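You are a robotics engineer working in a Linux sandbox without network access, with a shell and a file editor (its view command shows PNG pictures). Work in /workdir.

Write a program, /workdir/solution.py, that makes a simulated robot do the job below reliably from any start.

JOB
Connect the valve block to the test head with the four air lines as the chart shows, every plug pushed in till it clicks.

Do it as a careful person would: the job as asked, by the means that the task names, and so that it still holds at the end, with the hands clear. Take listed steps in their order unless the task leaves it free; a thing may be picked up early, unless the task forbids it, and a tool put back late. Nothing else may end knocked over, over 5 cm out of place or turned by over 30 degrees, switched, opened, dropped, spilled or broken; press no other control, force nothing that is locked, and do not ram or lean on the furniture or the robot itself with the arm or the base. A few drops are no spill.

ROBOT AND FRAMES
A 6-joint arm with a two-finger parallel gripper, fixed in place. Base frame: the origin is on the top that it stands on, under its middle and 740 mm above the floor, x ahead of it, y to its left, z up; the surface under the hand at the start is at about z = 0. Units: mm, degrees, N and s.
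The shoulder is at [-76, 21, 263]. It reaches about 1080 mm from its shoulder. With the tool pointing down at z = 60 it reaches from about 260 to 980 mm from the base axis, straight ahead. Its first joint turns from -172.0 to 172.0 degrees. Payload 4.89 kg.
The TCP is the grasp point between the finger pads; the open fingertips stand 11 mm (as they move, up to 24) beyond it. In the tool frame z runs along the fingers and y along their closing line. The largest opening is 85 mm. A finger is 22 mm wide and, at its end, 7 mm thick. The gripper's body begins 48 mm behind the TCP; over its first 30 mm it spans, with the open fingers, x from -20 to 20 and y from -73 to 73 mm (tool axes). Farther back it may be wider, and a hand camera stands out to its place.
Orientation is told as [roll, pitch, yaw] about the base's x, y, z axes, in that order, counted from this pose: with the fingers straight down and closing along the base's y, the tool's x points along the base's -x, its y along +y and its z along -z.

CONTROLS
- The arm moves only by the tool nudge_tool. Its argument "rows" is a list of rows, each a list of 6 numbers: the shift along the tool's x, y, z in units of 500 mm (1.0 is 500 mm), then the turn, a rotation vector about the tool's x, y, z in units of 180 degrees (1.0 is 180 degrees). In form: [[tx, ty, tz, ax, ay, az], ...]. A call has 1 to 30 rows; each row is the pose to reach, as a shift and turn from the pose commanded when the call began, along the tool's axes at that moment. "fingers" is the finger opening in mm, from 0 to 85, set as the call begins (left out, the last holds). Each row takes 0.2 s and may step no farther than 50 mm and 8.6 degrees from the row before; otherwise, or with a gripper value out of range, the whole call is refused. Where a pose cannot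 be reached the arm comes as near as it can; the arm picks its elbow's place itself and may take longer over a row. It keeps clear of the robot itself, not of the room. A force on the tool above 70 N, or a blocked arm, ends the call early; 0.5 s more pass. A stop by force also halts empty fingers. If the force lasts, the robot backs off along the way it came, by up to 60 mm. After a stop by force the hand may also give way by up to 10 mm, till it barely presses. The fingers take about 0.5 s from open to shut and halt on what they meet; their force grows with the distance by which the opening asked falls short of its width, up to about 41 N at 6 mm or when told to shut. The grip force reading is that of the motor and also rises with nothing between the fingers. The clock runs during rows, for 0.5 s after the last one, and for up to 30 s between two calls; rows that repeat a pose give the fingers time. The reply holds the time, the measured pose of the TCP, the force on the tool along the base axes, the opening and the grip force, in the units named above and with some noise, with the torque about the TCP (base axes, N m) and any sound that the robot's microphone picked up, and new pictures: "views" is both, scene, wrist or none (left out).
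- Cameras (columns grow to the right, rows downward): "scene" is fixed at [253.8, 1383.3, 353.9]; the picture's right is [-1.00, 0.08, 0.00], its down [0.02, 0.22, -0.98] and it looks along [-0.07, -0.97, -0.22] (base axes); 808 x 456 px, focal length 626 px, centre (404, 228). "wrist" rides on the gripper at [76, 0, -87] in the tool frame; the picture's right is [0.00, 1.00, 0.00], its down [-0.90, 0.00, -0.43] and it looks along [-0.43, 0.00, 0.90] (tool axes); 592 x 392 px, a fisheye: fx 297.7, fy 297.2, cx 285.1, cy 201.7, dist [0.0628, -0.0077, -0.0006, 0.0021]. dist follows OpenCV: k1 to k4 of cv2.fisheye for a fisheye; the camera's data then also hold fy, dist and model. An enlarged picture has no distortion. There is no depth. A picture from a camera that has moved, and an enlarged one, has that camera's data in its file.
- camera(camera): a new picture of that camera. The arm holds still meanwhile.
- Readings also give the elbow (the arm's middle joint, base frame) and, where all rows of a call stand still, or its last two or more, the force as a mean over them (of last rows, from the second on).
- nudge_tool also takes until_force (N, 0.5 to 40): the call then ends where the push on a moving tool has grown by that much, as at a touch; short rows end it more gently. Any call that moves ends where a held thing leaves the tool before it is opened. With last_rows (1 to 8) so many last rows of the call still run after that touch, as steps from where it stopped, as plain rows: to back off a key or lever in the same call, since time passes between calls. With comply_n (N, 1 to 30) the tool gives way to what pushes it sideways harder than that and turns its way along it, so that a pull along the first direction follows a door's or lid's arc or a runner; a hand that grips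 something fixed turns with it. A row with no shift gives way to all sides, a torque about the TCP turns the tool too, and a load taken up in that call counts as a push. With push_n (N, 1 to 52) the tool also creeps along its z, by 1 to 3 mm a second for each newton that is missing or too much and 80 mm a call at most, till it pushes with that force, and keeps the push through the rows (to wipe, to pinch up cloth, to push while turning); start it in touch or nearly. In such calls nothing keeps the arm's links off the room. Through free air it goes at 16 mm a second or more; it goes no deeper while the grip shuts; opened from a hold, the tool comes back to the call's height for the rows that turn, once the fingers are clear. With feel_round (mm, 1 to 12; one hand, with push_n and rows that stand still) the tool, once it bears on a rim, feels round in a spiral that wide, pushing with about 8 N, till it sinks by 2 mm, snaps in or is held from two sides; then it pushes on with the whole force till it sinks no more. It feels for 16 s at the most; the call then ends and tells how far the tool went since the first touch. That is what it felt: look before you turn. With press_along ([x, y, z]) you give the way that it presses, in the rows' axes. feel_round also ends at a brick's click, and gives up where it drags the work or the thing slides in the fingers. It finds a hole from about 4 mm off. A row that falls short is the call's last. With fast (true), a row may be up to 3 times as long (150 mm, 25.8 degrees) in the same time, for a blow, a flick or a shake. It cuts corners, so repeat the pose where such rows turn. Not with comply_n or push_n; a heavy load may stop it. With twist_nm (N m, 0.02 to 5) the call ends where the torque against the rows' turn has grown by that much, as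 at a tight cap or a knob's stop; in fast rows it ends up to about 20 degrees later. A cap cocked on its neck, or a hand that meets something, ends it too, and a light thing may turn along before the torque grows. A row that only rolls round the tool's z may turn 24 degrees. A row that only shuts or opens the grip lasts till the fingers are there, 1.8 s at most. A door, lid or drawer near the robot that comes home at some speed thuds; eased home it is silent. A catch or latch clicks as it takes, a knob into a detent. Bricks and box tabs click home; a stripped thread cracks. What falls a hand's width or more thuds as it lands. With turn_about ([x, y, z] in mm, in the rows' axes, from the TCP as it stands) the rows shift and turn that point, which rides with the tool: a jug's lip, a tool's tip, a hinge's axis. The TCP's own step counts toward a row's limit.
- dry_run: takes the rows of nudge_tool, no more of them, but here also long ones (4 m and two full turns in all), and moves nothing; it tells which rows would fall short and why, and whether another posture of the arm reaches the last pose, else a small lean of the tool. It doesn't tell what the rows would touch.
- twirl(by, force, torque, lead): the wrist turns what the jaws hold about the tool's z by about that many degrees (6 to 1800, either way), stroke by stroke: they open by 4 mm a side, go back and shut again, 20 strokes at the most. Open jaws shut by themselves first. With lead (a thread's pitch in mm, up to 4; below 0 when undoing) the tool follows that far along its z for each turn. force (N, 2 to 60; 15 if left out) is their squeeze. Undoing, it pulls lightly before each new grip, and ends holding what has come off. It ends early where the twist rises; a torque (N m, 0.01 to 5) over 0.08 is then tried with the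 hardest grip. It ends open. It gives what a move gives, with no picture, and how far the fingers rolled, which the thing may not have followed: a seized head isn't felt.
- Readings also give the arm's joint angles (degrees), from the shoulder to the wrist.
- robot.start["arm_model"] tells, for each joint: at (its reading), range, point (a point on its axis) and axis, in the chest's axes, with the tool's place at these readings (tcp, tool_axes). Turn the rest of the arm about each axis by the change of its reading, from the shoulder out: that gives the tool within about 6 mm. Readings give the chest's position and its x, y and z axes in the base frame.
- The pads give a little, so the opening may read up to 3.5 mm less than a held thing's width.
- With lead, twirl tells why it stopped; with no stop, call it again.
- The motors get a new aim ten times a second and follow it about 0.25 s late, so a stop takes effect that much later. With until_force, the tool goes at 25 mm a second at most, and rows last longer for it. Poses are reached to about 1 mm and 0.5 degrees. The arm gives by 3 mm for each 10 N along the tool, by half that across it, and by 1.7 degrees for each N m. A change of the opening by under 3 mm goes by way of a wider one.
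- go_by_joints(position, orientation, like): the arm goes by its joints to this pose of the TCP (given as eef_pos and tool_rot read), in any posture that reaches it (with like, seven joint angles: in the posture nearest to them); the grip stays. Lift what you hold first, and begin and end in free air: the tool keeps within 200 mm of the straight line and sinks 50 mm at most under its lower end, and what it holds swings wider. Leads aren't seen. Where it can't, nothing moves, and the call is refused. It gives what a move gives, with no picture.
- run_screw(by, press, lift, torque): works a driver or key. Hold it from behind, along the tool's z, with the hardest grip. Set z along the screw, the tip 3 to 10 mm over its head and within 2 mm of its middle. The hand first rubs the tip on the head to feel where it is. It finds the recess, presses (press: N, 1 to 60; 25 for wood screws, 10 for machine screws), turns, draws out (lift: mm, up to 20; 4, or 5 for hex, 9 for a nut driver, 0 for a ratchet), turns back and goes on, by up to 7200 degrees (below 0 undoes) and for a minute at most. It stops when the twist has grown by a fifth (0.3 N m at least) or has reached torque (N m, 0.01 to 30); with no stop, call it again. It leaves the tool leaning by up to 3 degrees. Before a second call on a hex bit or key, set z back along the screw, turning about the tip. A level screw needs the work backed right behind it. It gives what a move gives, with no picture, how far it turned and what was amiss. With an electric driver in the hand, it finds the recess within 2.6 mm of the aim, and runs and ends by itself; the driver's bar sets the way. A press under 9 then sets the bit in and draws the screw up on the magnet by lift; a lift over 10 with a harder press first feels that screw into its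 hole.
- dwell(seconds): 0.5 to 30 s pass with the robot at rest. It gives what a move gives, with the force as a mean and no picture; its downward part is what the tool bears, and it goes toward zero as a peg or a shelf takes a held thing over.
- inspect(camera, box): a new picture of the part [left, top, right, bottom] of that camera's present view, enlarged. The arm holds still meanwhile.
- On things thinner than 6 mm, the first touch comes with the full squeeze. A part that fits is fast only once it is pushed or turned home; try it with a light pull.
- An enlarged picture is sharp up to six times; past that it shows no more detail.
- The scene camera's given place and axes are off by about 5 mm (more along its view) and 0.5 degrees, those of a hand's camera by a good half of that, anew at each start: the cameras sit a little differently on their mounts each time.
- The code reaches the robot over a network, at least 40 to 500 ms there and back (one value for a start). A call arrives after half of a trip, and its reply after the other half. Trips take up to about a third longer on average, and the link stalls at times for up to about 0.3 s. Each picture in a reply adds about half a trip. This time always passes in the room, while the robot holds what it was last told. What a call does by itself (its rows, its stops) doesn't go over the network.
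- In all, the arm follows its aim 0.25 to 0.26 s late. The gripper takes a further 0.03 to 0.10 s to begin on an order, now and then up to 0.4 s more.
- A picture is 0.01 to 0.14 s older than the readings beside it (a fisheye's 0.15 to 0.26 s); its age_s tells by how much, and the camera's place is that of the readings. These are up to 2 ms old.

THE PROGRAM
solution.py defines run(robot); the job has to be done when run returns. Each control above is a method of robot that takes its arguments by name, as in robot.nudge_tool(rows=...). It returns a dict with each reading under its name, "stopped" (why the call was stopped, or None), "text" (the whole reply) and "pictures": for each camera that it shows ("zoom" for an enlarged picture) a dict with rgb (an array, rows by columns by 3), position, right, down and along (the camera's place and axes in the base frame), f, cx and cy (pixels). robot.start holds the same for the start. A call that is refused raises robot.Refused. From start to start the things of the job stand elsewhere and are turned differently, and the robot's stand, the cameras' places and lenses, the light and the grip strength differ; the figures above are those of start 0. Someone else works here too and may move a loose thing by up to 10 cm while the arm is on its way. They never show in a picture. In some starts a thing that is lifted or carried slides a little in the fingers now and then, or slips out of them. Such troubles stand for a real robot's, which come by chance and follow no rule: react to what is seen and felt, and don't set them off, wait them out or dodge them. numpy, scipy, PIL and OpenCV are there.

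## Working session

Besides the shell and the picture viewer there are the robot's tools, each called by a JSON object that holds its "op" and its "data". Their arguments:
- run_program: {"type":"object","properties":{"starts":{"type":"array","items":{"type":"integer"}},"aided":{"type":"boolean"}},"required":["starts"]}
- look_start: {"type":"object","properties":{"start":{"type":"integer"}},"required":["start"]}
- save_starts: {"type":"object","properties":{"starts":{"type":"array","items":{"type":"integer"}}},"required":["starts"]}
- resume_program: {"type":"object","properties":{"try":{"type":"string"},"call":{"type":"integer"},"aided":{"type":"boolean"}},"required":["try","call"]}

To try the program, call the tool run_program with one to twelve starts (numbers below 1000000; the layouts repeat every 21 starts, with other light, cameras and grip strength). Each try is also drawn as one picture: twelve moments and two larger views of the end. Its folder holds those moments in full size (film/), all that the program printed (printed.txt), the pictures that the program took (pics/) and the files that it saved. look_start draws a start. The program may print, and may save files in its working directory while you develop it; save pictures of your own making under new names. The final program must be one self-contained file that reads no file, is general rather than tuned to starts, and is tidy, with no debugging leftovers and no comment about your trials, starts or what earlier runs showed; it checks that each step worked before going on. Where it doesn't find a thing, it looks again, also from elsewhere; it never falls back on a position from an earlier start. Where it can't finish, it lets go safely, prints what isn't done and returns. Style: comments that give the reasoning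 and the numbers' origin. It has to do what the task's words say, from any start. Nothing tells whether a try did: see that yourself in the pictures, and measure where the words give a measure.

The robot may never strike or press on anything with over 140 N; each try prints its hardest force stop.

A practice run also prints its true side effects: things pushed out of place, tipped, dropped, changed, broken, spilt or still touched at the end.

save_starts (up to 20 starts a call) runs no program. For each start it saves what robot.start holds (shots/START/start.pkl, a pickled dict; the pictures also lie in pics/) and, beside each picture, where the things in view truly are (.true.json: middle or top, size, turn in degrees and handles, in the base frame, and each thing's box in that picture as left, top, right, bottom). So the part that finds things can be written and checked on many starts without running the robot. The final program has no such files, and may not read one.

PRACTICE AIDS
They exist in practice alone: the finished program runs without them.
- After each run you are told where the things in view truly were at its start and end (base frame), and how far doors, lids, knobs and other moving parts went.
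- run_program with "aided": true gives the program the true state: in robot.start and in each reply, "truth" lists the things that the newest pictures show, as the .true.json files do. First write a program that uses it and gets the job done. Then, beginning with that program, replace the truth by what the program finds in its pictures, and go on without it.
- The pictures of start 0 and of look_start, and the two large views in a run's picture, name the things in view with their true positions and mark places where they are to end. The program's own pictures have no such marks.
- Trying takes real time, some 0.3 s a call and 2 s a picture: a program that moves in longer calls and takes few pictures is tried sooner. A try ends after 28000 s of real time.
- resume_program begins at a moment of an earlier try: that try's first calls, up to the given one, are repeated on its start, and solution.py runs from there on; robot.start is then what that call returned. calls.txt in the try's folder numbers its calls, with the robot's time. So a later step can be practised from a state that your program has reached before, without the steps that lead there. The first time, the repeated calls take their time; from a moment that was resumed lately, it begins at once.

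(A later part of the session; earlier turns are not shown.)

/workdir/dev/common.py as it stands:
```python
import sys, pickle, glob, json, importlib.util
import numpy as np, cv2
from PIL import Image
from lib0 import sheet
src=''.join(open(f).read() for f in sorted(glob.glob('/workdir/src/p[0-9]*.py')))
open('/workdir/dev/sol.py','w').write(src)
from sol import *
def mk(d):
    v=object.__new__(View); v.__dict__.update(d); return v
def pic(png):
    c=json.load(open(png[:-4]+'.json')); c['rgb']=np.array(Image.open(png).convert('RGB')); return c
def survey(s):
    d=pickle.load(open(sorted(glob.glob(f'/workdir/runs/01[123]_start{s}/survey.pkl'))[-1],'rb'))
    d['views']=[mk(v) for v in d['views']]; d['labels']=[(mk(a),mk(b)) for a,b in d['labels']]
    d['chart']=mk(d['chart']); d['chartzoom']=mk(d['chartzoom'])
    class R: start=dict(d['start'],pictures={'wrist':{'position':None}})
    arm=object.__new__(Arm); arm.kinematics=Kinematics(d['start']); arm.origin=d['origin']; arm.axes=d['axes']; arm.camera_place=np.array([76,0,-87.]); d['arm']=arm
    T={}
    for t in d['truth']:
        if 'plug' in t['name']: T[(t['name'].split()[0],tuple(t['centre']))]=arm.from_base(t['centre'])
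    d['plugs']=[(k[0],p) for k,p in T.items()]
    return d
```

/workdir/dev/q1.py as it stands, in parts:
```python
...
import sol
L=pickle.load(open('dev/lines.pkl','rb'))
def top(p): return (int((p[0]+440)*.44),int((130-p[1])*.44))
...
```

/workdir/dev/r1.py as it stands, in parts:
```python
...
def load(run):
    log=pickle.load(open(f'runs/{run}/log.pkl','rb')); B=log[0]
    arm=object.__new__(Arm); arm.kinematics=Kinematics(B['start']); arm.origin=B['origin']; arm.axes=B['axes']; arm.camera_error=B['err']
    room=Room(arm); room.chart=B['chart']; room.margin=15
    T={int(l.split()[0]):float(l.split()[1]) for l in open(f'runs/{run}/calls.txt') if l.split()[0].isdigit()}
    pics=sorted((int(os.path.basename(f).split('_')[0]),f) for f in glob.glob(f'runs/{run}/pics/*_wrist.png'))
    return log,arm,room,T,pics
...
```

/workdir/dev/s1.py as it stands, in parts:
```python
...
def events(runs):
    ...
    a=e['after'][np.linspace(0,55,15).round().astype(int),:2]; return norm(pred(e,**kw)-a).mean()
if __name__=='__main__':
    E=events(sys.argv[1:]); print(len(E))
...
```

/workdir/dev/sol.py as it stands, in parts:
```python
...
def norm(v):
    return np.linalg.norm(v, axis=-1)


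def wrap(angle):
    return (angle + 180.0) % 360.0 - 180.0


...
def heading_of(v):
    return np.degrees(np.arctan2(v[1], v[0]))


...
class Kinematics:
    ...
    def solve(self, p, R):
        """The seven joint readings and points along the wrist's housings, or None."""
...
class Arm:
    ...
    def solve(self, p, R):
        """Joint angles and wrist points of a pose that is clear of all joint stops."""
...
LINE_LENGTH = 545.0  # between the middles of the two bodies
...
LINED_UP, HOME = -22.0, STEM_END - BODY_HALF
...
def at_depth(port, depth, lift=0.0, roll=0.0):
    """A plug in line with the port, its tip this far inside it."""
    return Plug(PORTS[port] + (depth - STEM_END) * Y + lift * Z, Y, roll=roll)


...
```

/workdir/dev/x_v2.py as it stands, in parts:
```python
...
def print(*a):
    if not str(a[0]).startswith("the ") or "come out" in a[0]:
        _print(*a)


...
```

View /workdir/dev/a.png

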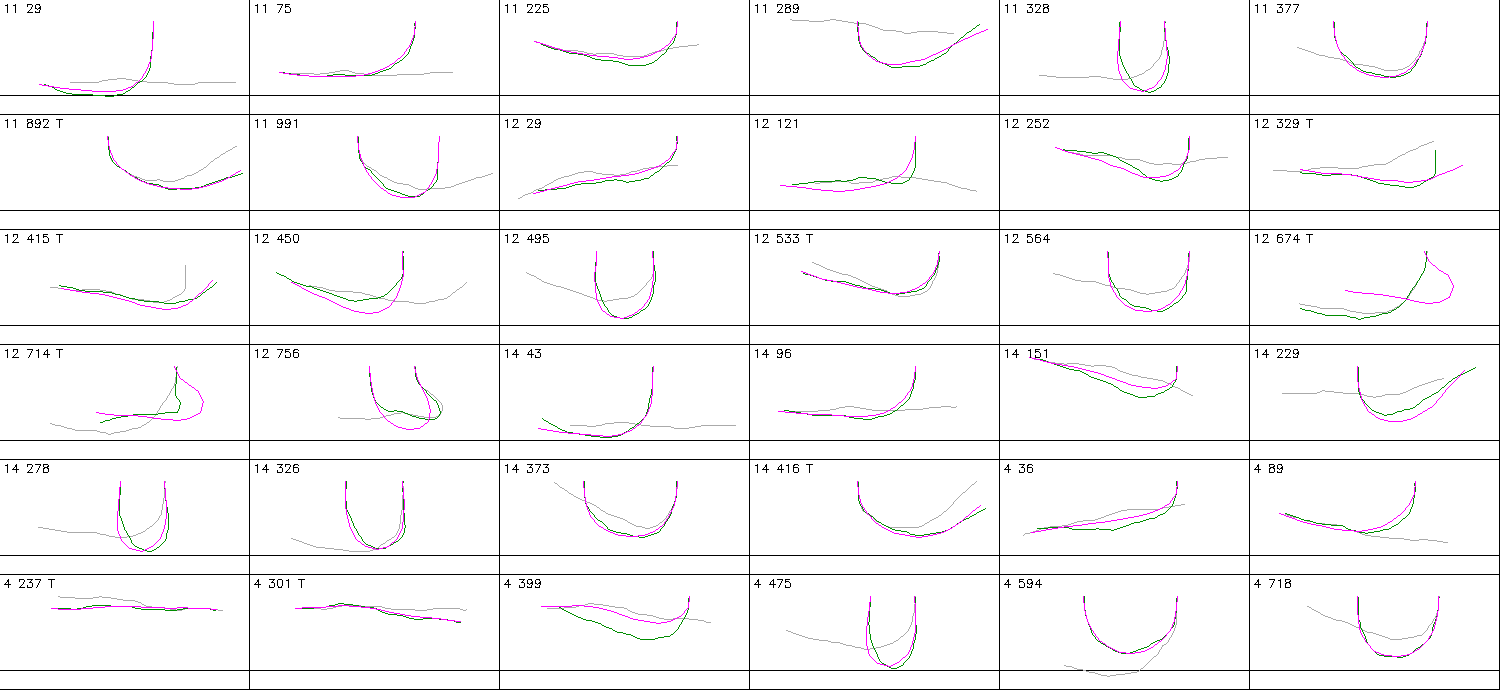

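```bash
cd /workdir; cat > dev/s2.py <<'E'
from s1 import *
def rod2(course, held, shifts, spins, tied, rel, ell=110, mf=10000, pw=2.5, free=14):
    """shifts (steps,moves) complex, spins (steps,moves)"""
    n, moves = 15, shifts.shape[1]
    at = np.linspace(0, len(course) - 1, n)
    start = np.interp(at, np.arange(len(course)), course[:, 0] + 1j * course[:, 1])
    lengths, pivot = np.abs(np.diff(start)), course[held, 0] + 1j * course[held, 1]
    pinned = np.argsort(np.abs(at - held))[:2]
    x = np.tile([start[0].real, start[0].imag, *np.unwrap(np.angle(np.diff(start)))], (moves, 1))
    bend = np.diff(np.eye(n + 1)[2:], axis=0); L=LINE_LENGTH/(n-1)
    stiffness = ell ** 3 / L ** 2 * bend.T @ bend
    friction = np.array([pw] + [1] * (n - 2) + [pw])
    points, slid = np.tile(start, (moves, 1)), np.full((moves, n), 8.0); bent=np.full((moves,n-2),0.05); low=points.imag.min(1)
    for t in (*range(len(shifts)), *([None,None] if rel else [])):
        aims, fixed = points.copy(), np.zeros(n, bool); x0=x.copy()
        fixed[-2:] = tied
        if t is not None:
            fixed[pinned] = True
            aims[:, pinned] = (pivot + shifts[t])[:, None] + np.outer(np.exp(1j * np.radians(spins[t])), start[pinned] - pivot)
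        rubbing = friction * np.where((t is not None) & (np.abs(at - held) < free), 0.02, 1)
        for _ in range(3):
            links = lengths * np.exp(1j * x[:, 2:])
            slopes = np.concatenate([np.broadcast_to([1, 1j], (moves, n, 2)), 1j * links[:, None] * np.tri(n, n - 1, -1)], 2)
            weighed = slopes.conj().swapaxes(1, 2) * np.where(fixed, 30.0, rubbing / slid)[:, None]
            J=(bend.T*(mf/L/bent)[:,None])@bend
            x += np.linalg.solve((weighed @ slopes).real + stiffness+J, (weighed @ (aims - points)[..., None]).real - stiffness @ x[..., None]-J@(x-x0)[...,None])[..., 0]
            points = np.cumsum(np.column_stack([x[:, :2] @ (1, 1j), lengths * np.exp(1j * x[:, 2:])]), 1)
            slid = np.maximum(np.abs(points - aims), 0.7); bent=np.maximum(np.abs((x-x0)@bend.T),0.01)
        low=np.minimum(low,points.imag.min(1))
    return np.stack([points.real, points.imag], -1),low
def path(shift,spin,rel,late=1,early=1):
    t=np.linspace(0,1,8)[1:]; s=shift[0]+1j*shift[1]
    if rel: return (t*s)[:,None],(t*spin)[:,None]
    return np.append(t*s.real+1j*(s.imag-42)*(1-(1-t)**early),[s-20j,s])[:,None],np.append(t**late*spin,[spin,spin])[:,None]
def pred(e,**kw): return rod2(e['course'],e['k'],*path(e['shift'],e['spin'],e['rel']),e['tied'],e['rel'],**kw)[0][0]
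def err(e,**kw):
    a=e['after'][np.linspace(0,55,15).round().astype(int),:2]; return norm(pred(e,**kw)-a).mean()
if __name__=='__main__':
    E=events(['021_start11','021_start12','021_start14','021_start4']); res=[]
    for ell,mf,pw,free in itertools.product((80,100,120,150),(6000,12000,24000),(1.5,2.5,5),(11,16)):
        v=np.array([err(e,ell=ell,mf=mf,pw=pw,free=free) for e in E]); res.append((np.minimum(v,60).mean().round(1),np.median(v).round(1),ell,mf,pw,free))
    for r in sorted(res)[:6]: print(*r)
    L=pickle.load(open('dev/lines.pkl','rb')); W={'red': (3, 5), 'green': (2, 7), 'yellow': (1, 4), 'blue': (0, 6)}
    for s in range(21):
        out=[]
        for c,l in sorted(L[s].items(),key=lambda cl:cl[1].points[:,1].mean())[:2]:
            if len(l.plugs)<2: continue
            ps=sorted(l.plugs,key=lambda p:p.middle[0]); o=f"{c[0]} {l.points[:,1].min():.0f}"
            for port,P,Q in ((W[c][0],ps[0],ps[1]),(W[c][1],ps[1],ps[0])):
                course=l.course(P.middle,Q.middle); sh=at_depth(port,HOME).middle-course[0]; sp=wrap(90-heading_of(P.axis))
                r=[rod2(course,0,*path(sh,sp,False,*v),False,False) for v in ((1,1),(2.5,2.5))]
                o+=f" {'VH'[port>3]}:{r[0][1][0]:.0f}/{r[1][1][0]:.0f}({r[0][0][0,-1,0]:.0f},{r[0][0][0,-1,1]:.0f})"
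            out.append(o)
        print(s,' | '.join(out))
E
time python dev/s2.py
```

```text
16.1 10.0 150 12000 2.5 16
16.1 10.1 150 12000 1.5 11
16.1 10.5 150 12000 1.5 16
16.1 10.7 150 12000 2.5 11
16.4 10.0 150 12000 5 11
16.4 10.5 150 6000 1.5 16
0 y -194 V:-236/-243(467,-196) H:-207/-194(-224,-163) | r -144 V:-263/-245(501,-174) H:-143/-143(-213,-1)
1 y -174 V:-200/-189(489,-151) H:-186/-193(-228,-172) | r -135 V:-189/-172(554,-61) H:-238/-219(-91,-85)
2 r -205 V:-248/-250(526,-180) H:-205/-212(-200,-205) | y -147 V:-161/-198(516,-159) H:-144/-157(-257,-136)
3 y -215 V:-217/-221(506,-210) H:-267/-250(-145,-197) | b -209 V:-206/-206(427,-69) H:-207/-209(-171,-204)
4 r -216 V:-277/-275(493,-230) H:-214/-214(-184,-116) | y -190 V:-191/-194(519,-188) H:-246/-239(-160,-176)
5 r -176 V:-224/-218(555,-177) H:-207/-184(-161,-128) | y -229 V:-226/-226(528,-145) H:-278/-320(-189,-277)
6 y -227 V:-255/-267(454,-201) H:-228/-234(-219,-228) | r -141 V:-198/-159(495,16) H:-139/-141(-223,-136)
7 y -232 V:-236/-244(486,-204) H:-260/-261(-171,-233) | r -194 V:-243/-221(506,-120) H:-193/-198(-205,-193)
8 r -170 V:-245/-222(509,-129) H:-165/-167(-216,-165) | b -127 V:-141/-141(478,-53) H:-207/-196(-103,-88)
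9 y -219 V:-268/-280(446,-226) H:-224/-217(-230,-200) | r -80 V:-183/-154(529,3) H:-134/-116(-218,-68)
10 y -203 V:-200/-200(517,-144) H:-273/-262(-114,-193) | r -283 V:-330/-350(543,-325) H:-278/-278(-197,-128)
11 y -226 V:-231/-234(500,-221) H:-272/-257(-146,-208) | r -194 V:-250/-247(525,-185) H:-209/-203(-183,-190)
12 b -222 V:-218/-218(472,-98) H:-218/-218(-168,-203) | r -182 V:-210/-246(568,-205) H:-181/-181(-198,-137)
13 r -212 V:-253/-250(516,-177) H:-214/-220(-190,-214) | y -178 V:-177/-177(522,-153) H:-254/-232(-145,-170)
14 y -221 V:-225/-230(505,-216) H:-267/-254(-150,-206) | r -165 V:-227/-209(538,-137) H:-190/-180(-187,-160)
15 y -204 V:-233/-243(471,-189) H:-228/-220(-204,-200) | r -162 V:-232/-214(531,-141) H:-184/-173(-194,-157)
16 r -223 V:-245/-222(506,-142) H:-233/-244(-171,-231) | b -236 V:-251/-273(443,-251) H:-233/-233(-168,-118)
17 b -135 V:-159/-157(473,-96) H:-175/-160(-145,-93)
18 r -197 V:-207/-217(558,-197) H:-197/-195(-152,-63) | g -176 V:-271/-264(503,-220) H:-174/-174(-143,-74)
19 r -225 V:-222/-222(563,-95) H:-239/-264(-138,-232) | b -173 V:-202/-191(421,-75) H:-171/-173(-171,-171)
20 y -230 V:-244/-257(474,-208) H:-250/-250(-189,-231) | g -115 V:-215/-199(431,-23) H:-143/-143(-131,-42)
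real	0m27.024s
user	0m26.378s
sys	0m0.490s
```

```bash
cd /workdir; wc -l src/*.py dev/x_v2.py; cat src/p1_base.py
```

```text
  376 src/p1_base.py
  141 src/p2_room.py
  211 src/p3_bench.py
  106 src/p4_chart.py
  307 src/p5_lines.py
  303 src/p6_grips.py
  351 src/p7_job.py
  122 dev/x_v2.py
 1917 total
"""Connect a valve block to a test head with four air lines, as a chart shows.

The ports are found with the fixed camera and measured with the hand's camera,
the chart is read, and then one plug after the other is looked for, picked up,
measured in the fingers and pushed in till it clicks.  A plug that can't be
gripped where it lies is first brought into the open by its hose.

Units are mm, degrees and N.  Once the ports are known, all places are in the
bench frame: origin on the table under the leftmost port, x to the right along
the ports, y into the ports, z up.
"""
import dataclasses
import functools
import itertools

import cv2
import numpy as np
from scipy import ndimage
from scipy.optimize import least_squares, linear_sum_assignment
from scipy.sparse import coo_matrix
from scipy.sparse.csgraph import connected_components, dijkstra
from scipy.spatial import cKDTree
from scipy.spatial.transform import Rotation

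X, Y, Z = np.eye(3)
TOOL_DOWN = np.diag([-1.0, 1.0, -1.0])  # the tool's axes at orientation [0, 0, 0]


class Trouble(Exception):
    """A step that can't be done; the text says which."""


def unit(v):
    v = np.asarray(v, float)
    return v / np.maximum(np.linalg.norm(v, axis=-1, keepdims=True), 1e-9)


def norm(v):
    return np.linalg.norm(v, axis=-1)


def wrap(angle):
    return (angle + 180.0) % 360.0 - 180.0


def turn(axis, angle):
    return Rotation.from_rotvec(np.asarray(axis) * angle, degrees=True).as_matrix()


def turn_between(a, b):
    """The rotation vector (degrees, in a's axes) that takes orientation a to b."""
    return Rotation.from_matrix(a.T @ b).as_rotvec(degrees=True)


def direction(heading, pitch=0.0):
    h, p = np.radians(heading), np.radians(pitch)
    return np.array([np.cos(h) * np.cos(p), np.sin(h) * np.cos(p), np.sin(p)])


def heading_of(v):
    return np.degrees(np.arctan2(v[1], v[0]))


def pitch_of(v):
    return np.degrees(np.arctan2(v[2], np.hypot(v[0], v[1])))


def hand(heading, lean=0.0, roll=0.0):
    """Tool axes with the camera behind, looking toward `heading`; the fingers
    point `lean` degrees ahead of straight down."""
    angles = [heading, -lean, roll]
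    return Rotation.from_euler("ZYX", angles, degrees=True).as_matrix() @ TOOL_DOWN


def hand_angles(R):
    heading, lean, roll = Rotation.from_matrix(R @ TOOL_DOWN).as_euler("ZYX", degrees=True)
    return np.array([heading, -lean, roll])


def spaced(poses, step, angle):
    """The same path with no step longer than `step` mm or `angle` degrees."""
    path = [poses[0]]
    for k, (p1, R1) in enumerate(poses[1:], 2):
        p0, R0 = path[-1]
        w = turn_between(R0, R1)
        n = int(np.ceil(max(norm(p1 - p0) / step, norm(w) / angle) - 1e-3))
        n = max(n, int(k == len(poses) and len(path) == 1))
        path += [(p0 + (p1 - p0) * i / n, R0 @ turn(w, i / n)) for i in range(1, n + 1)]
    return path


# ---------------------------------------------------------------- pictures

class View:
    """A picture with its camera's place (pos) and axes (rows right, down, along)."""

    def __init__(self, picture):
        self.rgb = np.asarray(picture["rgb"])
        self.pos = np.array(picture["position"], float)
        self.axes = np.array([picture[k] for k in ("right", "down", "along")], float)
        self.f = np.array([picture["f"], picture.get("fy", picture["f"])], float)
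        self.centre = np.array([picture["cx"], picture["cy"]], float) - 0.5
        self.dist = picture["dist"] if picture.get("model") == "fisheye" else None
        self.size = np.array(self.rgb.shape[1::-1])
        self.hidden = np.zeros(self.rgb.shape[:2], bool)  # covered by the robot

    def moved(self, pos, axes):
        other = object.__new__(View)
        other.__dict__.update(self.__dict__, pos=pos, axes=axes)
        return other

    def corrected(self, error):
        """With the mounting error (shift, rotation vector; camera axes) taken out."""
        return self.moved(self.pos + error[:3] @ self.axes, turn(error[3:], 1).T @ self.axes)

    def in_frame(self, origin, axes):
        return self.moved((self.pos - origin) @ axes, self.axes @ axes)

    def _stretch(self, t):
        k, t2 = self.dist, t * t
        return 1 + t2 * (k[0] + t2 * (k[1] + t2 * (k[2] + t2 * k[3])))

    def project(self, points):
        q = (np.asarray(points, float) - self.pos) @ self.axes.T
        if self.dist is None:
            scale = 1 / np.maximum(q[..., 2], 1e-3)
        else:
            r = np.hypot(q[..., 0], q[..., 1]) + 1e-9
            t = np.arctan2(r, q[..., 2])
            scale = t * self._stretch(np.minimum(t, 1.4)) / r
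        return self.centre + self.f * q[..., :2] * scale[..., None]

    def rays(self, pixels):
        m = (np.asarray(pixels, float) - self.centre) / self.f
        if self.dist is None:
            return unit(np.concatenate([m, np.ones_like(m[..., :1])], -1)) @ self.axes
        r = norm(m)[..., None] + 1e-9
        t = r
        for _ in range(10):
            t = r / self._stretch(t)
        return np.concatenate([m / r * np.sin(t), np.cos(t)], -1) @ self.axes

    def on_plane(self, pixels, offset, normal=Z):
        d = self.rays(pixels)
        return self.pos + d * ((offset - self.pos @ normal) / (d @ normal))[..., None]

    def inside(self, pixels, margin=0):
        return np.all((pixels >= margin) & (pixels <= self.size - 1 - margin), -1)

    def pixel_size(self, points):
        """The width (mm) that one pixel covers at these points."""
        return norm(np.asarray(points) - self.pos) / self.f[0]

    def patch(self, middle, across, up, half, step):
        """The picture's content on a plane, squared up; also each pixel's offsets."""
        a, b = np.meshgrid(np.arange(-half[0], half[0] + 1e-6, step),
                           -np.arange(-half[1], half[1] + 1e-6, step))
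        uv = self.project(middle + a[..., None] * across + b[..., None] * up)
        uv = uv.astype(np.float32)
        image = cv2.remap(self.rgb, uv[..., 0], uv[..., 1], cv2.INTER_CUBIC)
        return image.astype(np.float32), a, b


def sample(image, pixels, order=1):
    coords = [pixels[..., 1].ravel(), pixels[..., 0].ravel()]
    values = ndimage.map_coordinates(image, coords, order=order, mode="nearest")
    return values.reshape(pixels.shape[:-1])


def crossing(origins, rays):
    """The point nearest to all the rays."""
    across = [np.eye(3) - np.outer(d, d) for d in rays]
    return np.linalg.lstsq(sum(across), sum(m @ o for m, o in zip(across, origins)), rcond=None)[0]


# ---------------------------------------------------------------- the arm

class Kinematics:
    """Joint angles for a tool pose, in closed form, from the robot's own arm model.

    It keeps to the posture that the arm starts in: elbow up, wrist outward.
    """

    def __init__(self, start):
        model = start["arm_model"]
        at = np.array(model["point"], float) + start["chest position"]
        axis = np.array(model["axis"], float)
        tcp = np.array(model["tcp"], float) + start["chest position"]

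        def flat(v):
            return norm(v - axis[1] * (v @ axis[1]))

        self.shoulder = np.array([at[0, 0], at[0, 1], at[1, 2]])
        self.upper, self.fore = flat(at[3] - at[1]), flat(at[4] - at[3])
        self.tool = (tcp - at[5]) @ axis[6]
        wrist = tcp - self.tool * axis[6]
        self.offset = (wrist - self.shoulder) @ axis[1]
        self.link = (at[5] - wrist) @ axis[5]
        self.limits = np.array(model["range"], float)

    def solve(self, p, R):
        """The seven joint readings and points along the wrist's housings, or None."""
        wrist = p - self.tool * R[:, 2]
        d = wrist - self.shoulder
        r = np.hypot(d[0], d[1])
        if r < self.offset + 30:
            return None
        q1 = np.arctan2(d[1], d[0]) - np.arcsin(self.offset / r)
        out = np.array([np.cos(q1), np.sin(q1), 0.0])
        left = np.array([-out[1], out[0], 0.0])
        link = unit(np.cross(left, R[:, 2]))
        d = d + self.link * link
        span = np.hypot(d @ out, d[2])
        bend = (span ** 2 - self.upper ** 2 - self.fore ** 2) / (2 * self.upper * self.fore)
        if abs(bend) > 1:
            return None
        q4 = np.arccos(bend)
        q2 = np.arctan2(d @ out, d[2]) - np.arctan2(self.fore * np.sin(q4), self.upper + self.fore * bend)
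        q5 = q2 + q4 - np.arctan2(link[2], -link @ out)
        q6 = np.arccos(np.clip(R[:, 2] @ left, -1, 1))
        q7 = np.arctan2(np.cross(link, R[:, 0]) @ R[:, 2], link @ R[:, 0])
        q = np.degrees([q1, q2, 0.0, q4, q5, q6, q7])
        middle = self.limits.mean(1)
        joint = wrist + self.link * link
        elbow = self.shoulder + self.upper * (np.sin(q2) * out + np.cos(q2) * Z)
        end = joint - self.offset * left
        points = [wrist, joint, joint - 0.5 * self.offset * left, end, 0.7 * end + 0.3 * elbow]
        return middle + wrap(q - middle), np.array(points)


class Arm:
    """The robot, with poses and pictures told in the working frame."""

    def __init__(self, robot):
        self.robot = robot
        self.kinematics = Kinematics(robot.start)
        self.origin, self.axes = np.zeros(3), np.eye(3)
        self.camera_error = np.zeros(6)
        self.heard = []
        self.take(robot.start)
        self.picture = robot.start["pictures"]["wrist"]
        self.mount = View(self.picture).in_frame(self.p, self.R)  # the hand's camera in the tool's axes

    def take(self, reply):
        self.reply = reply
        base = Rotation.from_euler("xyz", reply["tool_rot"], degrees=True).as_matrix()
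        self.p = (np.array(reply["eef_pos"]) - self.origin) @ self.axes
        self.R = self.axes.T @ base @ TOOL_DOWN
        self.force = np.array(reply.get("mean force", reply["ft_force"])) @ self.axes
        self.gap = reply["finger_gap"]
        self.joints = np.array(reply["joint angles"])
        self.stopped = reply["stopped"] or next((key for key in reply if "out of reach" in key), None)
        if reply.get("heard"):
            self.heard.append(str(reply["heard"]))

    @property
    def pose(self):
        return self.p, self.R

    def set_frame(self, origin, axes):
        self.origin, self.axes = origin, axes
        self.take(dict(self.reply, heard=None))

    def to_base(self, p):
        return self.origin + np.asarray(p) @ self.axes.T

    def from_base(self, p):
        return (np.asarray(p) - self.origin) @ self.axes

    def solve(self, p, R):
        """Joint angles and wrist points of a pose that is clear of all joint stops."""
        found = self.kinematics.solve(self.to_base(p), self.axes @ R)
        if found is None:
            return None
        q, points = found
        # Margins: the model is good to about a degree; a straight elbow or
        # wrist makes the tool's motion jerky.
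        margin = np.array([5, 5, 0, 6, 4, 5, 4])
        low, high = self.kinematics.limits.T
        if np.any(q < low + margin) or np.any(q > high - margin) or q[3] < 18 or not 20 < abs(q[5]) < 160:
            return None
        if q[3] > np.interp(q[4], (50, 90, 110), (128, 146, 158)):  # the hand would meet the upper arm
            return None
        return q, self.from_base(points)

    def joints_allow(self, poses):
        """Whether all poses are in reach without a joint running over its stop."""
        last = None
        for pose in poses:
            found = self.solve(*pose)
            if found is None or (last is not None and np.abs(found[0] - last).max() > 90):
                return False
            last = found[0]
        return True

    def robot_allows(self, poses):
        """The robot's own check, which also knows where the arm would meet itself."""
        picks = np.unique(np.linspace(0, len(poses) - 1, 30).round().astype(int))
        reply = self.robot.dry_run(rows=self.rows([poses[k] for k in picks]))
        return "would fall short" not in reply["text"]

    def rows(self, poses):
        return np.array([[*((p - self.p) @ self.R / 500), *(turn_between(self.R, R) / 180)]
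                         for p, R in poses]).tolist()

    def follow(self, poses, step=45.0, angle=8.0, hold=0, views="none", **options):
        """Go through the poses; False if the robot ended the motion early.  The rows are
        reckoned from the measured pose, so each call makes good what the last one missed."""
        path = spaced([self.pose, *poses], step, angle)[1:]
        path += path[-1:] * hold
        while path:
            # A call starts from the pose reached, which may be a little off the path.
            path = spaced([self.pose, path[0]], 49.0, 8.5)[1:] + path[1:]
            part, path = path[:30], path[30:]
            self.take(self.robot.nudge_tool(rows=self.rows(part), views="none" if path else views, **options))
            if self.stopped:
                return False
        return True

    def go(self, p=None, R=None, **options):
        return self.follow([(self.p if p is None else p, self.R if R is None else R)], **options)

    def route(self, start, end, height, bulge=0.0, spin=None):
        """Poses from start to end by way of this height, round the robot's base.  The
        hand turns by `spin`, or else the way that keeps the last joint off its stop."""
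        (p0, R0), (p1, R1) = start, end
        axis = self.from_base(self.kinematics.shoulder) * (1, 1, 0)
        a0 = hand_angles(R0)
        change = wrap(hand_angles(R1) - a0)
        ends = [self.kinematics.solve(self.to_base(p), self.axes @ R) for p, R in (start, end)]
        if spin is None and all(e is not None for e in ends):
            dq = ends[1][0] - ends[0][0]
            spin = dq[0] - dq[6]
        change[0] += 360 * np.round(((spin or 0) - change[0]) / 360)
        r0, r1 = norm((p0 - axis)[:2]), norm((p1 - axis)[:2])
        b0, swing = heading_of(p0 - axis), wrap(heading_of(p1 - axis) - heading_of(p0 - axis))
        z0, z1 = max(p0[2], height), max(p1[2], height)
        n = int(max((norm(p1 - p0) + 2 * bulge) / 40, norm(change) / 7.5)) + 1
        across = [(axis + (r0 + (r1 - r0) * t + bulge * np.sin(np.pi * t)) * direction(b0 + swing * t)
                   + (z0 + (z1 - z0) * t) * Z, hand(*(a0 + change * t))) for t in np.linspace(0, 1, n + 1)]
        return spaced([start, *across, end], 45.0, 8.0)

    def camera_pose(self, place, heading, lean):
        """The tool pose that puts the hand's camera at this place."""
        R = hand(heading, lean)
        return np.asarray(place, float) - R @ self.mount.pos, R

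    def raw_view(self, picture):
        """A fresh picture of the hand's camera in the base frame.  The camera's place is
        taken from the tool's, as its own reading is off from that by a mm or two."""
        view = View(picture)
        return view.moved(self.to_base(self.p + self.R @ self.mount.pos), view.axes)

    def rectified(self, view):
        """A raw view in the working frame, without the camera's mounting error."""
        return view.corrected(self.camera_error).in_frame(self.origin, self.axes)

    def view(self, picture):
        return self.rectified(self.raw_view(picture))

    def look(self, poses=(), **options):
        """Go through the poses and take a picture.  The fisheye's pictures are up to
        0.26 s old and the arm settles late, hence two rows at rest."""
        if not self.follow(list(poses) or [self.pose], hold=2, views="wrist", **options):
            self.go(hold=2, views="wrist")
        self.picture = self.reply["pictures"]["wrist"]
        return self.view(self.picture)

    def zoom(self, camera, picture, pixels, margin, least):
        """An enlarged picture of the part of `picture` that holds these pixels."""
        size = np.array(picture["rgb"].shape[1::-1])
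        low, high = pixels.min(0) - margin, pixels.max(0) + margin
        half = np.minimum(np.maximum(high - low, least), size) / 2
        middle = np.clip((low + high) / 2, half, size - half)
        box = [int(round(v)) for v in (*(middle - half), *(middle + half))]
        return self.robot.inspect(camera=camera, box=box)["pictures"]["zoom"]
```

```bash
cd /workdir; cat src/p2*.py
```

```text
# ---------------------------------------------------------------- keeping clear

# The fixed hardware as boxes (x, y and z from .. to), measured from pictures.
BLOCKS = np.array([
    [-42, 162, -2, 60, 0, 6], [188, 392, -2, 60, 0, 6],            # foot plates
    [-22, 142, 0, 55, 0, 76], [-60, -22, 18, 38, 32, 50],          # valve block, silencer
    [-15, 135, 13, 58, 76, 99], [-15, 135, 31, 58, 99, 116],       # valves with their buttons, coils
    [208, 375, 0, 58, 0, 76], [224, 358, 7, 53, 76, 94],           # head block, plates
    [266, 316, 8, 52, 94, 138], [247, 348, 4, 56, 136, 161],       # swivel, arm
    [346, 422, 10, 52, 132, 164], [279, 305, 17, 44, 161, 177]], float)  # jaws, knob
# The robot's own stand, in its base frame: plate, foot, first joint, post.
STAND = np.array([[-140, 145, -210, 110, 65, 100], [-100, 110, -150, 80, 0, 65],
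                  [-20, 140, -80, 80, 100, 330], [-135, -65, -190, -120, 0, 1500]], float)
TABLE_FRONT, TABLE_LEFT = -258.0, -430.0
TABLE = np.array([[TABLE_LEFT - 20, 1000, TABLE_FRONT - 4, 500, -90, 0]])  # with its apron
WRIST_RADIUS = 52.0
TIP, HALF_PAD = 24.0, 11.0  # the shut fingers' reach beyond the TCP, and half their width


def box_distance(points, boxes):
    """Each point's distance from the nearest box; below 0 inside one."""
    sides, p = boxes.T[:, :, None].astype(np.float32), points.reshape(-1, 3).T[:, None].astype(np.float32, order="C")
    out = np.maximum(sides[::2] - p, p - sides[1::2])
    d = np.sqrt((np.maximum(out, 0) ** 2).sum(0)) + np.minimum(out.max(0), 0)
    return d.min(0).reshape(points.shape[:-1])


def hand_boxes(gap):
    """The hand in its own axes, at this opening; the first six are the tapered fingers."""
    g = gap / 2
    tip = np.interp(gap, [0, 14, 30, 60, 85], [24, 24, 23.2, 19, 12])
    return np.array([
        [-11, 11, g, g + 7, tip - 7, tip], [-11, 11, -g - 7, -g, tip - 7, tip],
        [-11, 11, g, g + 10, tip - 15, tip - 7], [-11, 11, -g - 10, -g, tip - 15, tip - 7],
        [-11, 11, g, g + 14.5, -22, tip - 15], [-11, 11, -g - 14.5, -g, -22, tip - 15],
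        [-15, 15, -g - 33, g + 33, -35, -22], [-18, 18, -g / 2 - 49, g / 2 + 49, -52, -35],  # linkage
        [-20, 20, -g / 5 - 65, g / 5 + 65, -78, -52],
        [-32, 32, -45, 45, -100, -78], [-38, 38, -38, 38, -200, -100],         # body
        [-56, -30, -18, 18, -129, -84], [30, 100, -13, 13, -123, -85]], float)  # socket, camera


@functools.lru_cache(None)
def hand_points(gap):
    """Points along the edges of the hand's boxes."""
    points = []
    for box in hand_boxes(gap):
        ticks = [np.linspace(a, b, int((b - a) / 18) + 2) for a, b in box.reshape(3, 2)]
        grid = np.stack(np.meshgrid(*ticks), -1).reshape(-1, 3)
        points.append(grid[((grid == box[::2]) | (grid == box[1::2])).sum(1) >= 2])
    return np.concatenate(points)


class Room:
    """What the arm has to keep clear of, and ways round it."""

    def __init__(self, arm):
        self.arm = arm
        self.chart = None  # (origin, axes, box), once it is found
        self.lines = {}  # for each colour balls (x, y, z, radius) along the line, as last seen
        self.margin = 50.0  # until the blocks are measured from near by

    def distance(self, points):
        """From the fixed things, the table apart."""
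        d = np.minimum(box_distance(points, BLOCKS), box_distance(self.arm.to_base(points), STAND))
        if self.chart is not None:
            origin, axes, box = self.chart
            d = np.minimum(d, box_distance((points - origin) @ axes, box))
        return d

    def clearance(self, p, R, gap):
        """The least distance of hand and wrist from the fixed things; -inf out of reach."""
        found = self.arm.solve(p, R)
        if found is None:
            return -np.inf
        wrist = np.minimum(self.distance(found[1]), found[1][:, 2]) - WRIST_RADIUS
        return min(self.distance(p + hand_points(round(gap)) @ R.T).min(), wrist.min())

    def balls(self, but=None):
        return np.concatenate([np.zeros((0, 4))] + [b for colour, b in self.lines.items() if colour != but])

    def passable(self, path, gap, carrying=None):
        """Whether the hand keeps its margin from everything along the path, or near
        the path's ends at least as far as it is there.  `carrying` is the colour of a
        line in the hand and points on it, in the hand's axes."""
        if not self.arm.joints_allow(path[1:]):
            return False
        colour, load = carrying or (None, None)
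        balls = self.balls(but=colour)

        def room_at(p, R):
            near = balls[norm(balls[:, :3] - p) < 200]
            d = np.min(box_distance((near[:, :3] - p) @ R, hand_boxes(gap)) - near[:, 3],
                       initial=self.clearance(p, R, gap))
            return d if load is None else min(d, self.distance(p + load @ R.T).min())

        path = spaced(path, 20.0, 8.0)
        ends = [(p, room_at(p, R) - 2) for p, R in (path[0], path[-1])]
        for p, R in path[1:]:
            needed = min([self.margin] + [d + 0.1 * max(norm(p - end) - 40, 0) for end, d in ends if d > -np.inf])
            if room_at(p, R) < needed:
                return False
        return True

    def ways(self, start, end, gap, spin=None, carrying=None):
        """Clear paths between two poses, the lowest and most direct first."""
        lowest = min(start[0][2], end[0][2])
        for bulge, height in itertools.product((0, 90, 180), [0] + [h for h in (125, 170, 230, 320) if h > lowest]):
            path = self.arm.route(start, end, height, bulge, spin)
            if self.passable(path, gap, carrying):
                yield path[1:]

    def way_to(self, pose, gap):
        """A clear path of the empty hand from where it is to this pose, or None."""
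        if self.clearance(*pose, gap) < 3:
            return None
        for path in itertools.islice(self.ways(self.arm.pose, pose, max(gap, self.arm.gap)), 6):
            if self.arm.robot_allows(path):
                return path
        return None

    def look_from(self, places, target, headings, gap=85):
        """Take a picture of `target` from the first of these camera places that the
        hand can get to; None if there is none."""
        for place, heading in itertools.product(places, headings):
            way = np.asarray(target, float) - place
            # The fingers cover the picture from 10 degrees beyond its middle, which is
            # itself 25 degrees beyond their direction: aim the fingers 20 degrees short.
            lean = np.degrees(np.arctan2(way @ direction(heading), -way[2])) - 20
            pose = self.arm.camera_pose(place, heading, lean)
            path = self.way_to(pose, gap) if self.clearance(*pose, gap) > self.margin else None
            if path is not None:
                return self.arm.look(path, fingers=gap)
        return None

    def around(self, place, reach=160):
        """This camera place, and then others near it for when it is out of reach."""
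        out = unit((place - self.arm.from_base(self.arm.kinematics.shoulder)) * (1, 1, 0))
        shifts = [a * out + b * Z for a in (0, 0.3, -0.3, 0.6, -0.6, 1, -1) for b in (0, -0.3, -0.6)]
        return [place + reach * s for s in sorted(shifts, key=norm)]
```

```bash
cd /workdir; cat src/p3*.py
```

```text
# ---------------------------------------------------------------- the ports

# The hardware, measured from pictures: two blocks side by side, each with four
# ports 40 mm apart and 40 mm above the table; a port is a blue ring.
PORT_X = np.array([0, 40, 80, 120, 230, 270, 310, 350], float)
PORT_Z = 40.0
PORTS = np.array([[x, 0, PORT_Z] for x in PORT_X])
RING_RADIUS, BORE_RADIUS = 7.7, 4.3
COLOURS = ("red", "yellow", "green", "blue")


def balanced(rgb):
    """The picture with its cast taken out: most of any view is grey bench or wall."""
    image = rgb.astype(np.float32)
    flat = image[::4, ::4].reshape(-1, 3) + 1
    light = flat.sum(1)
    flat = flat[(light > 0.6 * np.percentile(light, 80)) & (flat.max(1) < 250)]
    if len(flat) < 50:
        return image
    cast = np.median(flat / flat.mean(1, keepdims=True), 0)
    return image / np.clip(cast, 0.75, 1.3).astype(np.float32)


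def colourfulness(image):
    """For each line colour, how strongly each pixel has it: 0 grey, about 0.5 pure."""
    r, g, b = np.moveaxis(image, -1, 0)
    light = image.max(-1) + 25  # keeps the grain of dark parts from counting
    return {"red": (r - g - 1.0 * np.abs(g - b)) / light,
            "yellow": (np.minimum(g - b, 2.0 * (g - b) - (r - g)) - 2.0 * np.maximum(g - r, 0)) / light,
            "green": np.minimum(g - r, 2.0 * (g - b)) / light,
            "blue": np.minimum(b - r, 2.0 * (b - g)) / light}


def blue_rings(view):
    """Pixels at the middles of blue rings with a dark hole."""
    blue = colourfulness(balanced(view.rgb))["blue"]
    grey = view.rgb.mean(2)
    found = []
    for level in (0.18, 0.28, 0.38):
        labels, _ = ndimage.label(blue > level, np.ones((3, 3)))
        for k, box in enumerate(ndimage.find_objects(labels)):
            ring = labels[box] == k + 1
            disc = ndimage.binary_fill_holes(ring)
            hole = disc & ~ring
            if hole.sum() < 3 or not 0.04 < hole.sum() / disc.sum() < 0.6 or disc.mean() < 0.5:
                continue
            corner = np.array([box[1].start, box[0].start])
            middle, inner = (np.argwhere(m).mean(0)[::-1] for m in (disc, hole))
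            centred = norm(middle - inner) < 0.15 * np.sqrt(disc.sum())
            dark = grey[box][hole].min() < np.median(grey[box][ring])
            if centred and dark and all(norm(corner + middle - f) > 4 for f in found):
                found.append(corner + middle)
    return np.array(found).reshape(-1, 2)


def port_places(bench):
    """The eight ports for bench = (x, y, z of the first port, heading of the row)."""
    return bench[:3] + PORT_X[:, None] * direction(bench[3])


def match_ports(view, rings):
    """The bench whose row of ports explains most of the rings, or None."""
    rings = rings[view.rays(rings)[:, 2] < -0.05]
    points = view.on_plane(rings, PORT_Z)
    best = (0, 0, None)
    for a, b in itertools.permutations(range(len(rings)), 2):
        along = points[b] - points[a]
        if np.cross(along, points[a] - view.pos)[2] <= 0:  # ports are seen from the front
            continue
        for i, j in itertools.combinations(range(8), 2):
            scale = norm(along) / (PORT_X[j] - PORT_X[i])
            if j - i < 3 or not 0.88 < scale < 1.12:
                continue
            places = points[a] + (PORT_X - PORT_X[i])[:, None] * unit(along) * scale
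            miss = norm(view.project(places)[:, None] - rings) * view.pixel_size(places)[:, None]
            hit = miss.min(1) < 3.0
            if (hit.sum(), -miss.min(1)[hit].sum()) > best[:2]:
                guess = np.array([*places[0], heading_of(along)])
                best = (hit.sum(), -miss.min(1)[hit].sum(), (guess, hit, rings[miss.argmin(1)]))
    if best[0] < 6:
        return None
    guess, hit, seen = best[2]

    def misfit(bench):
        pixels = (view.project(port_places(bench)) - seen)[hit]
        return np.append(pixels.ravel(), (bench[2] - PORT_Z) / 20)

    return least_squares(misfit, guess).x


def find_bench(arm):
    """The row of ports to about 2 cm, from enlarged parts of the fixed camera's view."""
    picture = arm.robot.start["pictures"]["scene"]
    size = np.array(picture["rgb"].shape[1::-1])
    tiles = sorted(itertools.product(np.linspace(0.2, 0.8, 5), repeat=2),
                   key=lambda t: norm(np.array(t) - (0.5, 0.55)))
    for tile in tiles:
        view = View(arm.zoom("scene", picture, size * np.array([tile]), 0, 0.38 * size))
        bench = match_ports(view, blue_rings(view))
        if bench is not None:
            return bench
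    return None


def ring_near(view, place, along, reach=4.0):
    """The pixel at the middle of the port ring within `reach` of `place`, or None."""
    step, half = 0.25, RING_RADIUS + 2.5
    corners = place + (half + reach) * np.array([along + Z, along - Z, Z - along, -along - Z])
    if not view.inside(view.project(corners)).all():
        return None
    image, _, _ = view.patch(place, along, Z, (half + reach,) * 2, step)
    blue = image[..., 2] - image[..., 0]
    grid = np.arange(-half, half + 1e-6, step)
    r = np.hypot(*np.meshgrid(grid, grid))
    model = ((r > BORE_RADIUS) & (r < RING_RADIUS)).astype(np.float32)
    model = cv2.GaussianBlur(model, (0, 0), max(0.9 * view.pixel_size(place), 0.4) / step)
    fit = cv2.matchTemplate(blue, model, cv2.TM_CCOEFF_NORMED)
    j, i = np.unravel_index(fit.argmax(), fit.shape)
    if fit[j, i] < 0.8 or min(i, j) == 0 or max(i, j) == len(fit) - 1:
        return None

    def peak(a, b, c):
        return 0.5 * (a - c) / (a - 2 * b + c)

    right = (i + peak(*fit[j, i - 1:i + 2])) * step - reach
    down = (j + peak(*fit[j - 1:j + 2, i])) * step - reach
    return view.project(place + right * along - down * Z)


def between_fingers(mount, views):
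    """The pixel midway between the open fingers, where their outlines mirror each other.
    They are the only thing that is dark in all the views."""
    step, reach = 0.25, 48
    light = np.max([view.moved(mount.pos, mount.axes).patch(HALF_PAD * X, Y, Z, (70, 16), step)[0].mean(2)
                    for view in views], 0)
    dark = np.clip(2.8 - 4 * light / np.percentile(light, 80), 0, 1).astype(np.float32)
    fit = cv2.matchTemplate(dark, dark[:, ::-1][:, reach:-reach].copy(), cv2.TM_CCOEFF_NORMED)[0]
    return mount.project(HALF_PAD * X + (fit.argmax() - reach) * step / 2 * Y) if fit.max() > 0.8 else None


def fit_bench(bench, views, mount, middle):
    """The bench and the hand camera's mounting error that best explain the rings in these
    views and the pixel `middle` between the fingers; also each ring's misfit in mm."""
    x = np.concatenate([bench, np.zeros(6)])
    for reach in (8.0, 3.0):
        seen = []
        for view in views:
            for k, place in enumerate(port_places(x[:4])):
                pixel = ring_near(view.corrected(x[4:]), place, direction(x[3]), reach)
                if pixel is not None:
                    seen.append((view, k, pixel, view.pixel_size(place)))
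        if len(seen) < 4:
            raise Trouble("the hand's camera doesn't see the ports")

        def misfit(x):
            places = port_places(x[:4])
            off = [(v.corrected(x[4:]).project(places[k]) - pixel) * size for v, k, pixel, size in seen]
            aside = 0 if middle is None else (mount.corrected(x[4:]).project(HALF_PAD * X) - middle)[0]
            # A ring is good to 0.2 mm; the mount is off by about 3 mm and 0.3 degrees.
            return np.concatenate(off + [0.2 * x[4:7] / 3.0, 0.2 * x[7:] / 0.3, [x[2] - PORT_Z, 0.5 * aside]])

        fit = least_squares(misfit, x, loss="soft_l1", f_scale=0.3)
        x = fit.x
    return x[:4], x[4:], norm(fit.fun[:-8].reshape(-1, 2))


def use_bench(arm, bench):
    arm.set_frame(bench[:3] * (1, 1, 0), turn(Z, bench[3]))


def measure_bench(arm, room, bench):
    """Set up the bench frame; return close views of the ports' labels.

    The ports are seen from several sides, which also shows how the hand's camera
    sits on its mount."""
    use_bench(arm, bench)
    middle = np.array([175, 0, PORT_Z])
    for place in ((175, -340, 290), (175, -300, 380), (100, -380, 250)):
        view = room.look_from(room.around(np.array(place)), middle, (90, 70, 110))
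        if view is None:
            continue
        ends = view.project([(-70, -30, 0), (420, -30, 0), (-70, 30, 80), (420, 30, 80)])
        close = arm.raw_view(arm.zoom("wrist", arm.picture, ends, 0, 100))
        bench = match_ports(close, blue_rings(close))
        if bench is not None:
            break
    else:
        raise Trouble("the hand's camera doesn't find the ports")
    use_bench(arm, bench)
    room.margin = 25.0
    views, labels = [arm.raw_view(arm.picture)], []
    for place, heading, labelled in (
            ((330, -230, 210), 125, None), ((290, -210, 180), 90, 290), ((190, -130, 270), 90, None),
            ((60, -210, 180), 90, 60), ((20, -230, 210), 60, None),
            ((230, -280, 200), 90, 290), ((120, -280, 200), 90, 60)):
        view = room.look_from(room.around(np.array(place), 80), middle, (heading, heading - 15, heading + 15))
        if view is None:
            continue
        views.append(arm.raw_view(arm.picture))
        if labelled is not None:
            block = view.project([(labelled - 90, 0, 25), (labelled + 90, 0, 80)])
            labels.append(arm.raw_view(arm.zoom("wrist", arm.picture, block, 0, 50)))
        if len(views) >= 6 and len(labels) >= 2:
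            bench, error, misses = fit_bench(bench, views + labels, arm.mount, between_fingers(arm.mount, views))
            if (misses < 0.6).sum() >= 24:
                use_bench(arm, bench)
                arm.camera_error, room.margin = error, 15.0
                return [arm.rectified(view) for view in labels]
    raise Trouble("the pictures of the ports don't agree")
```

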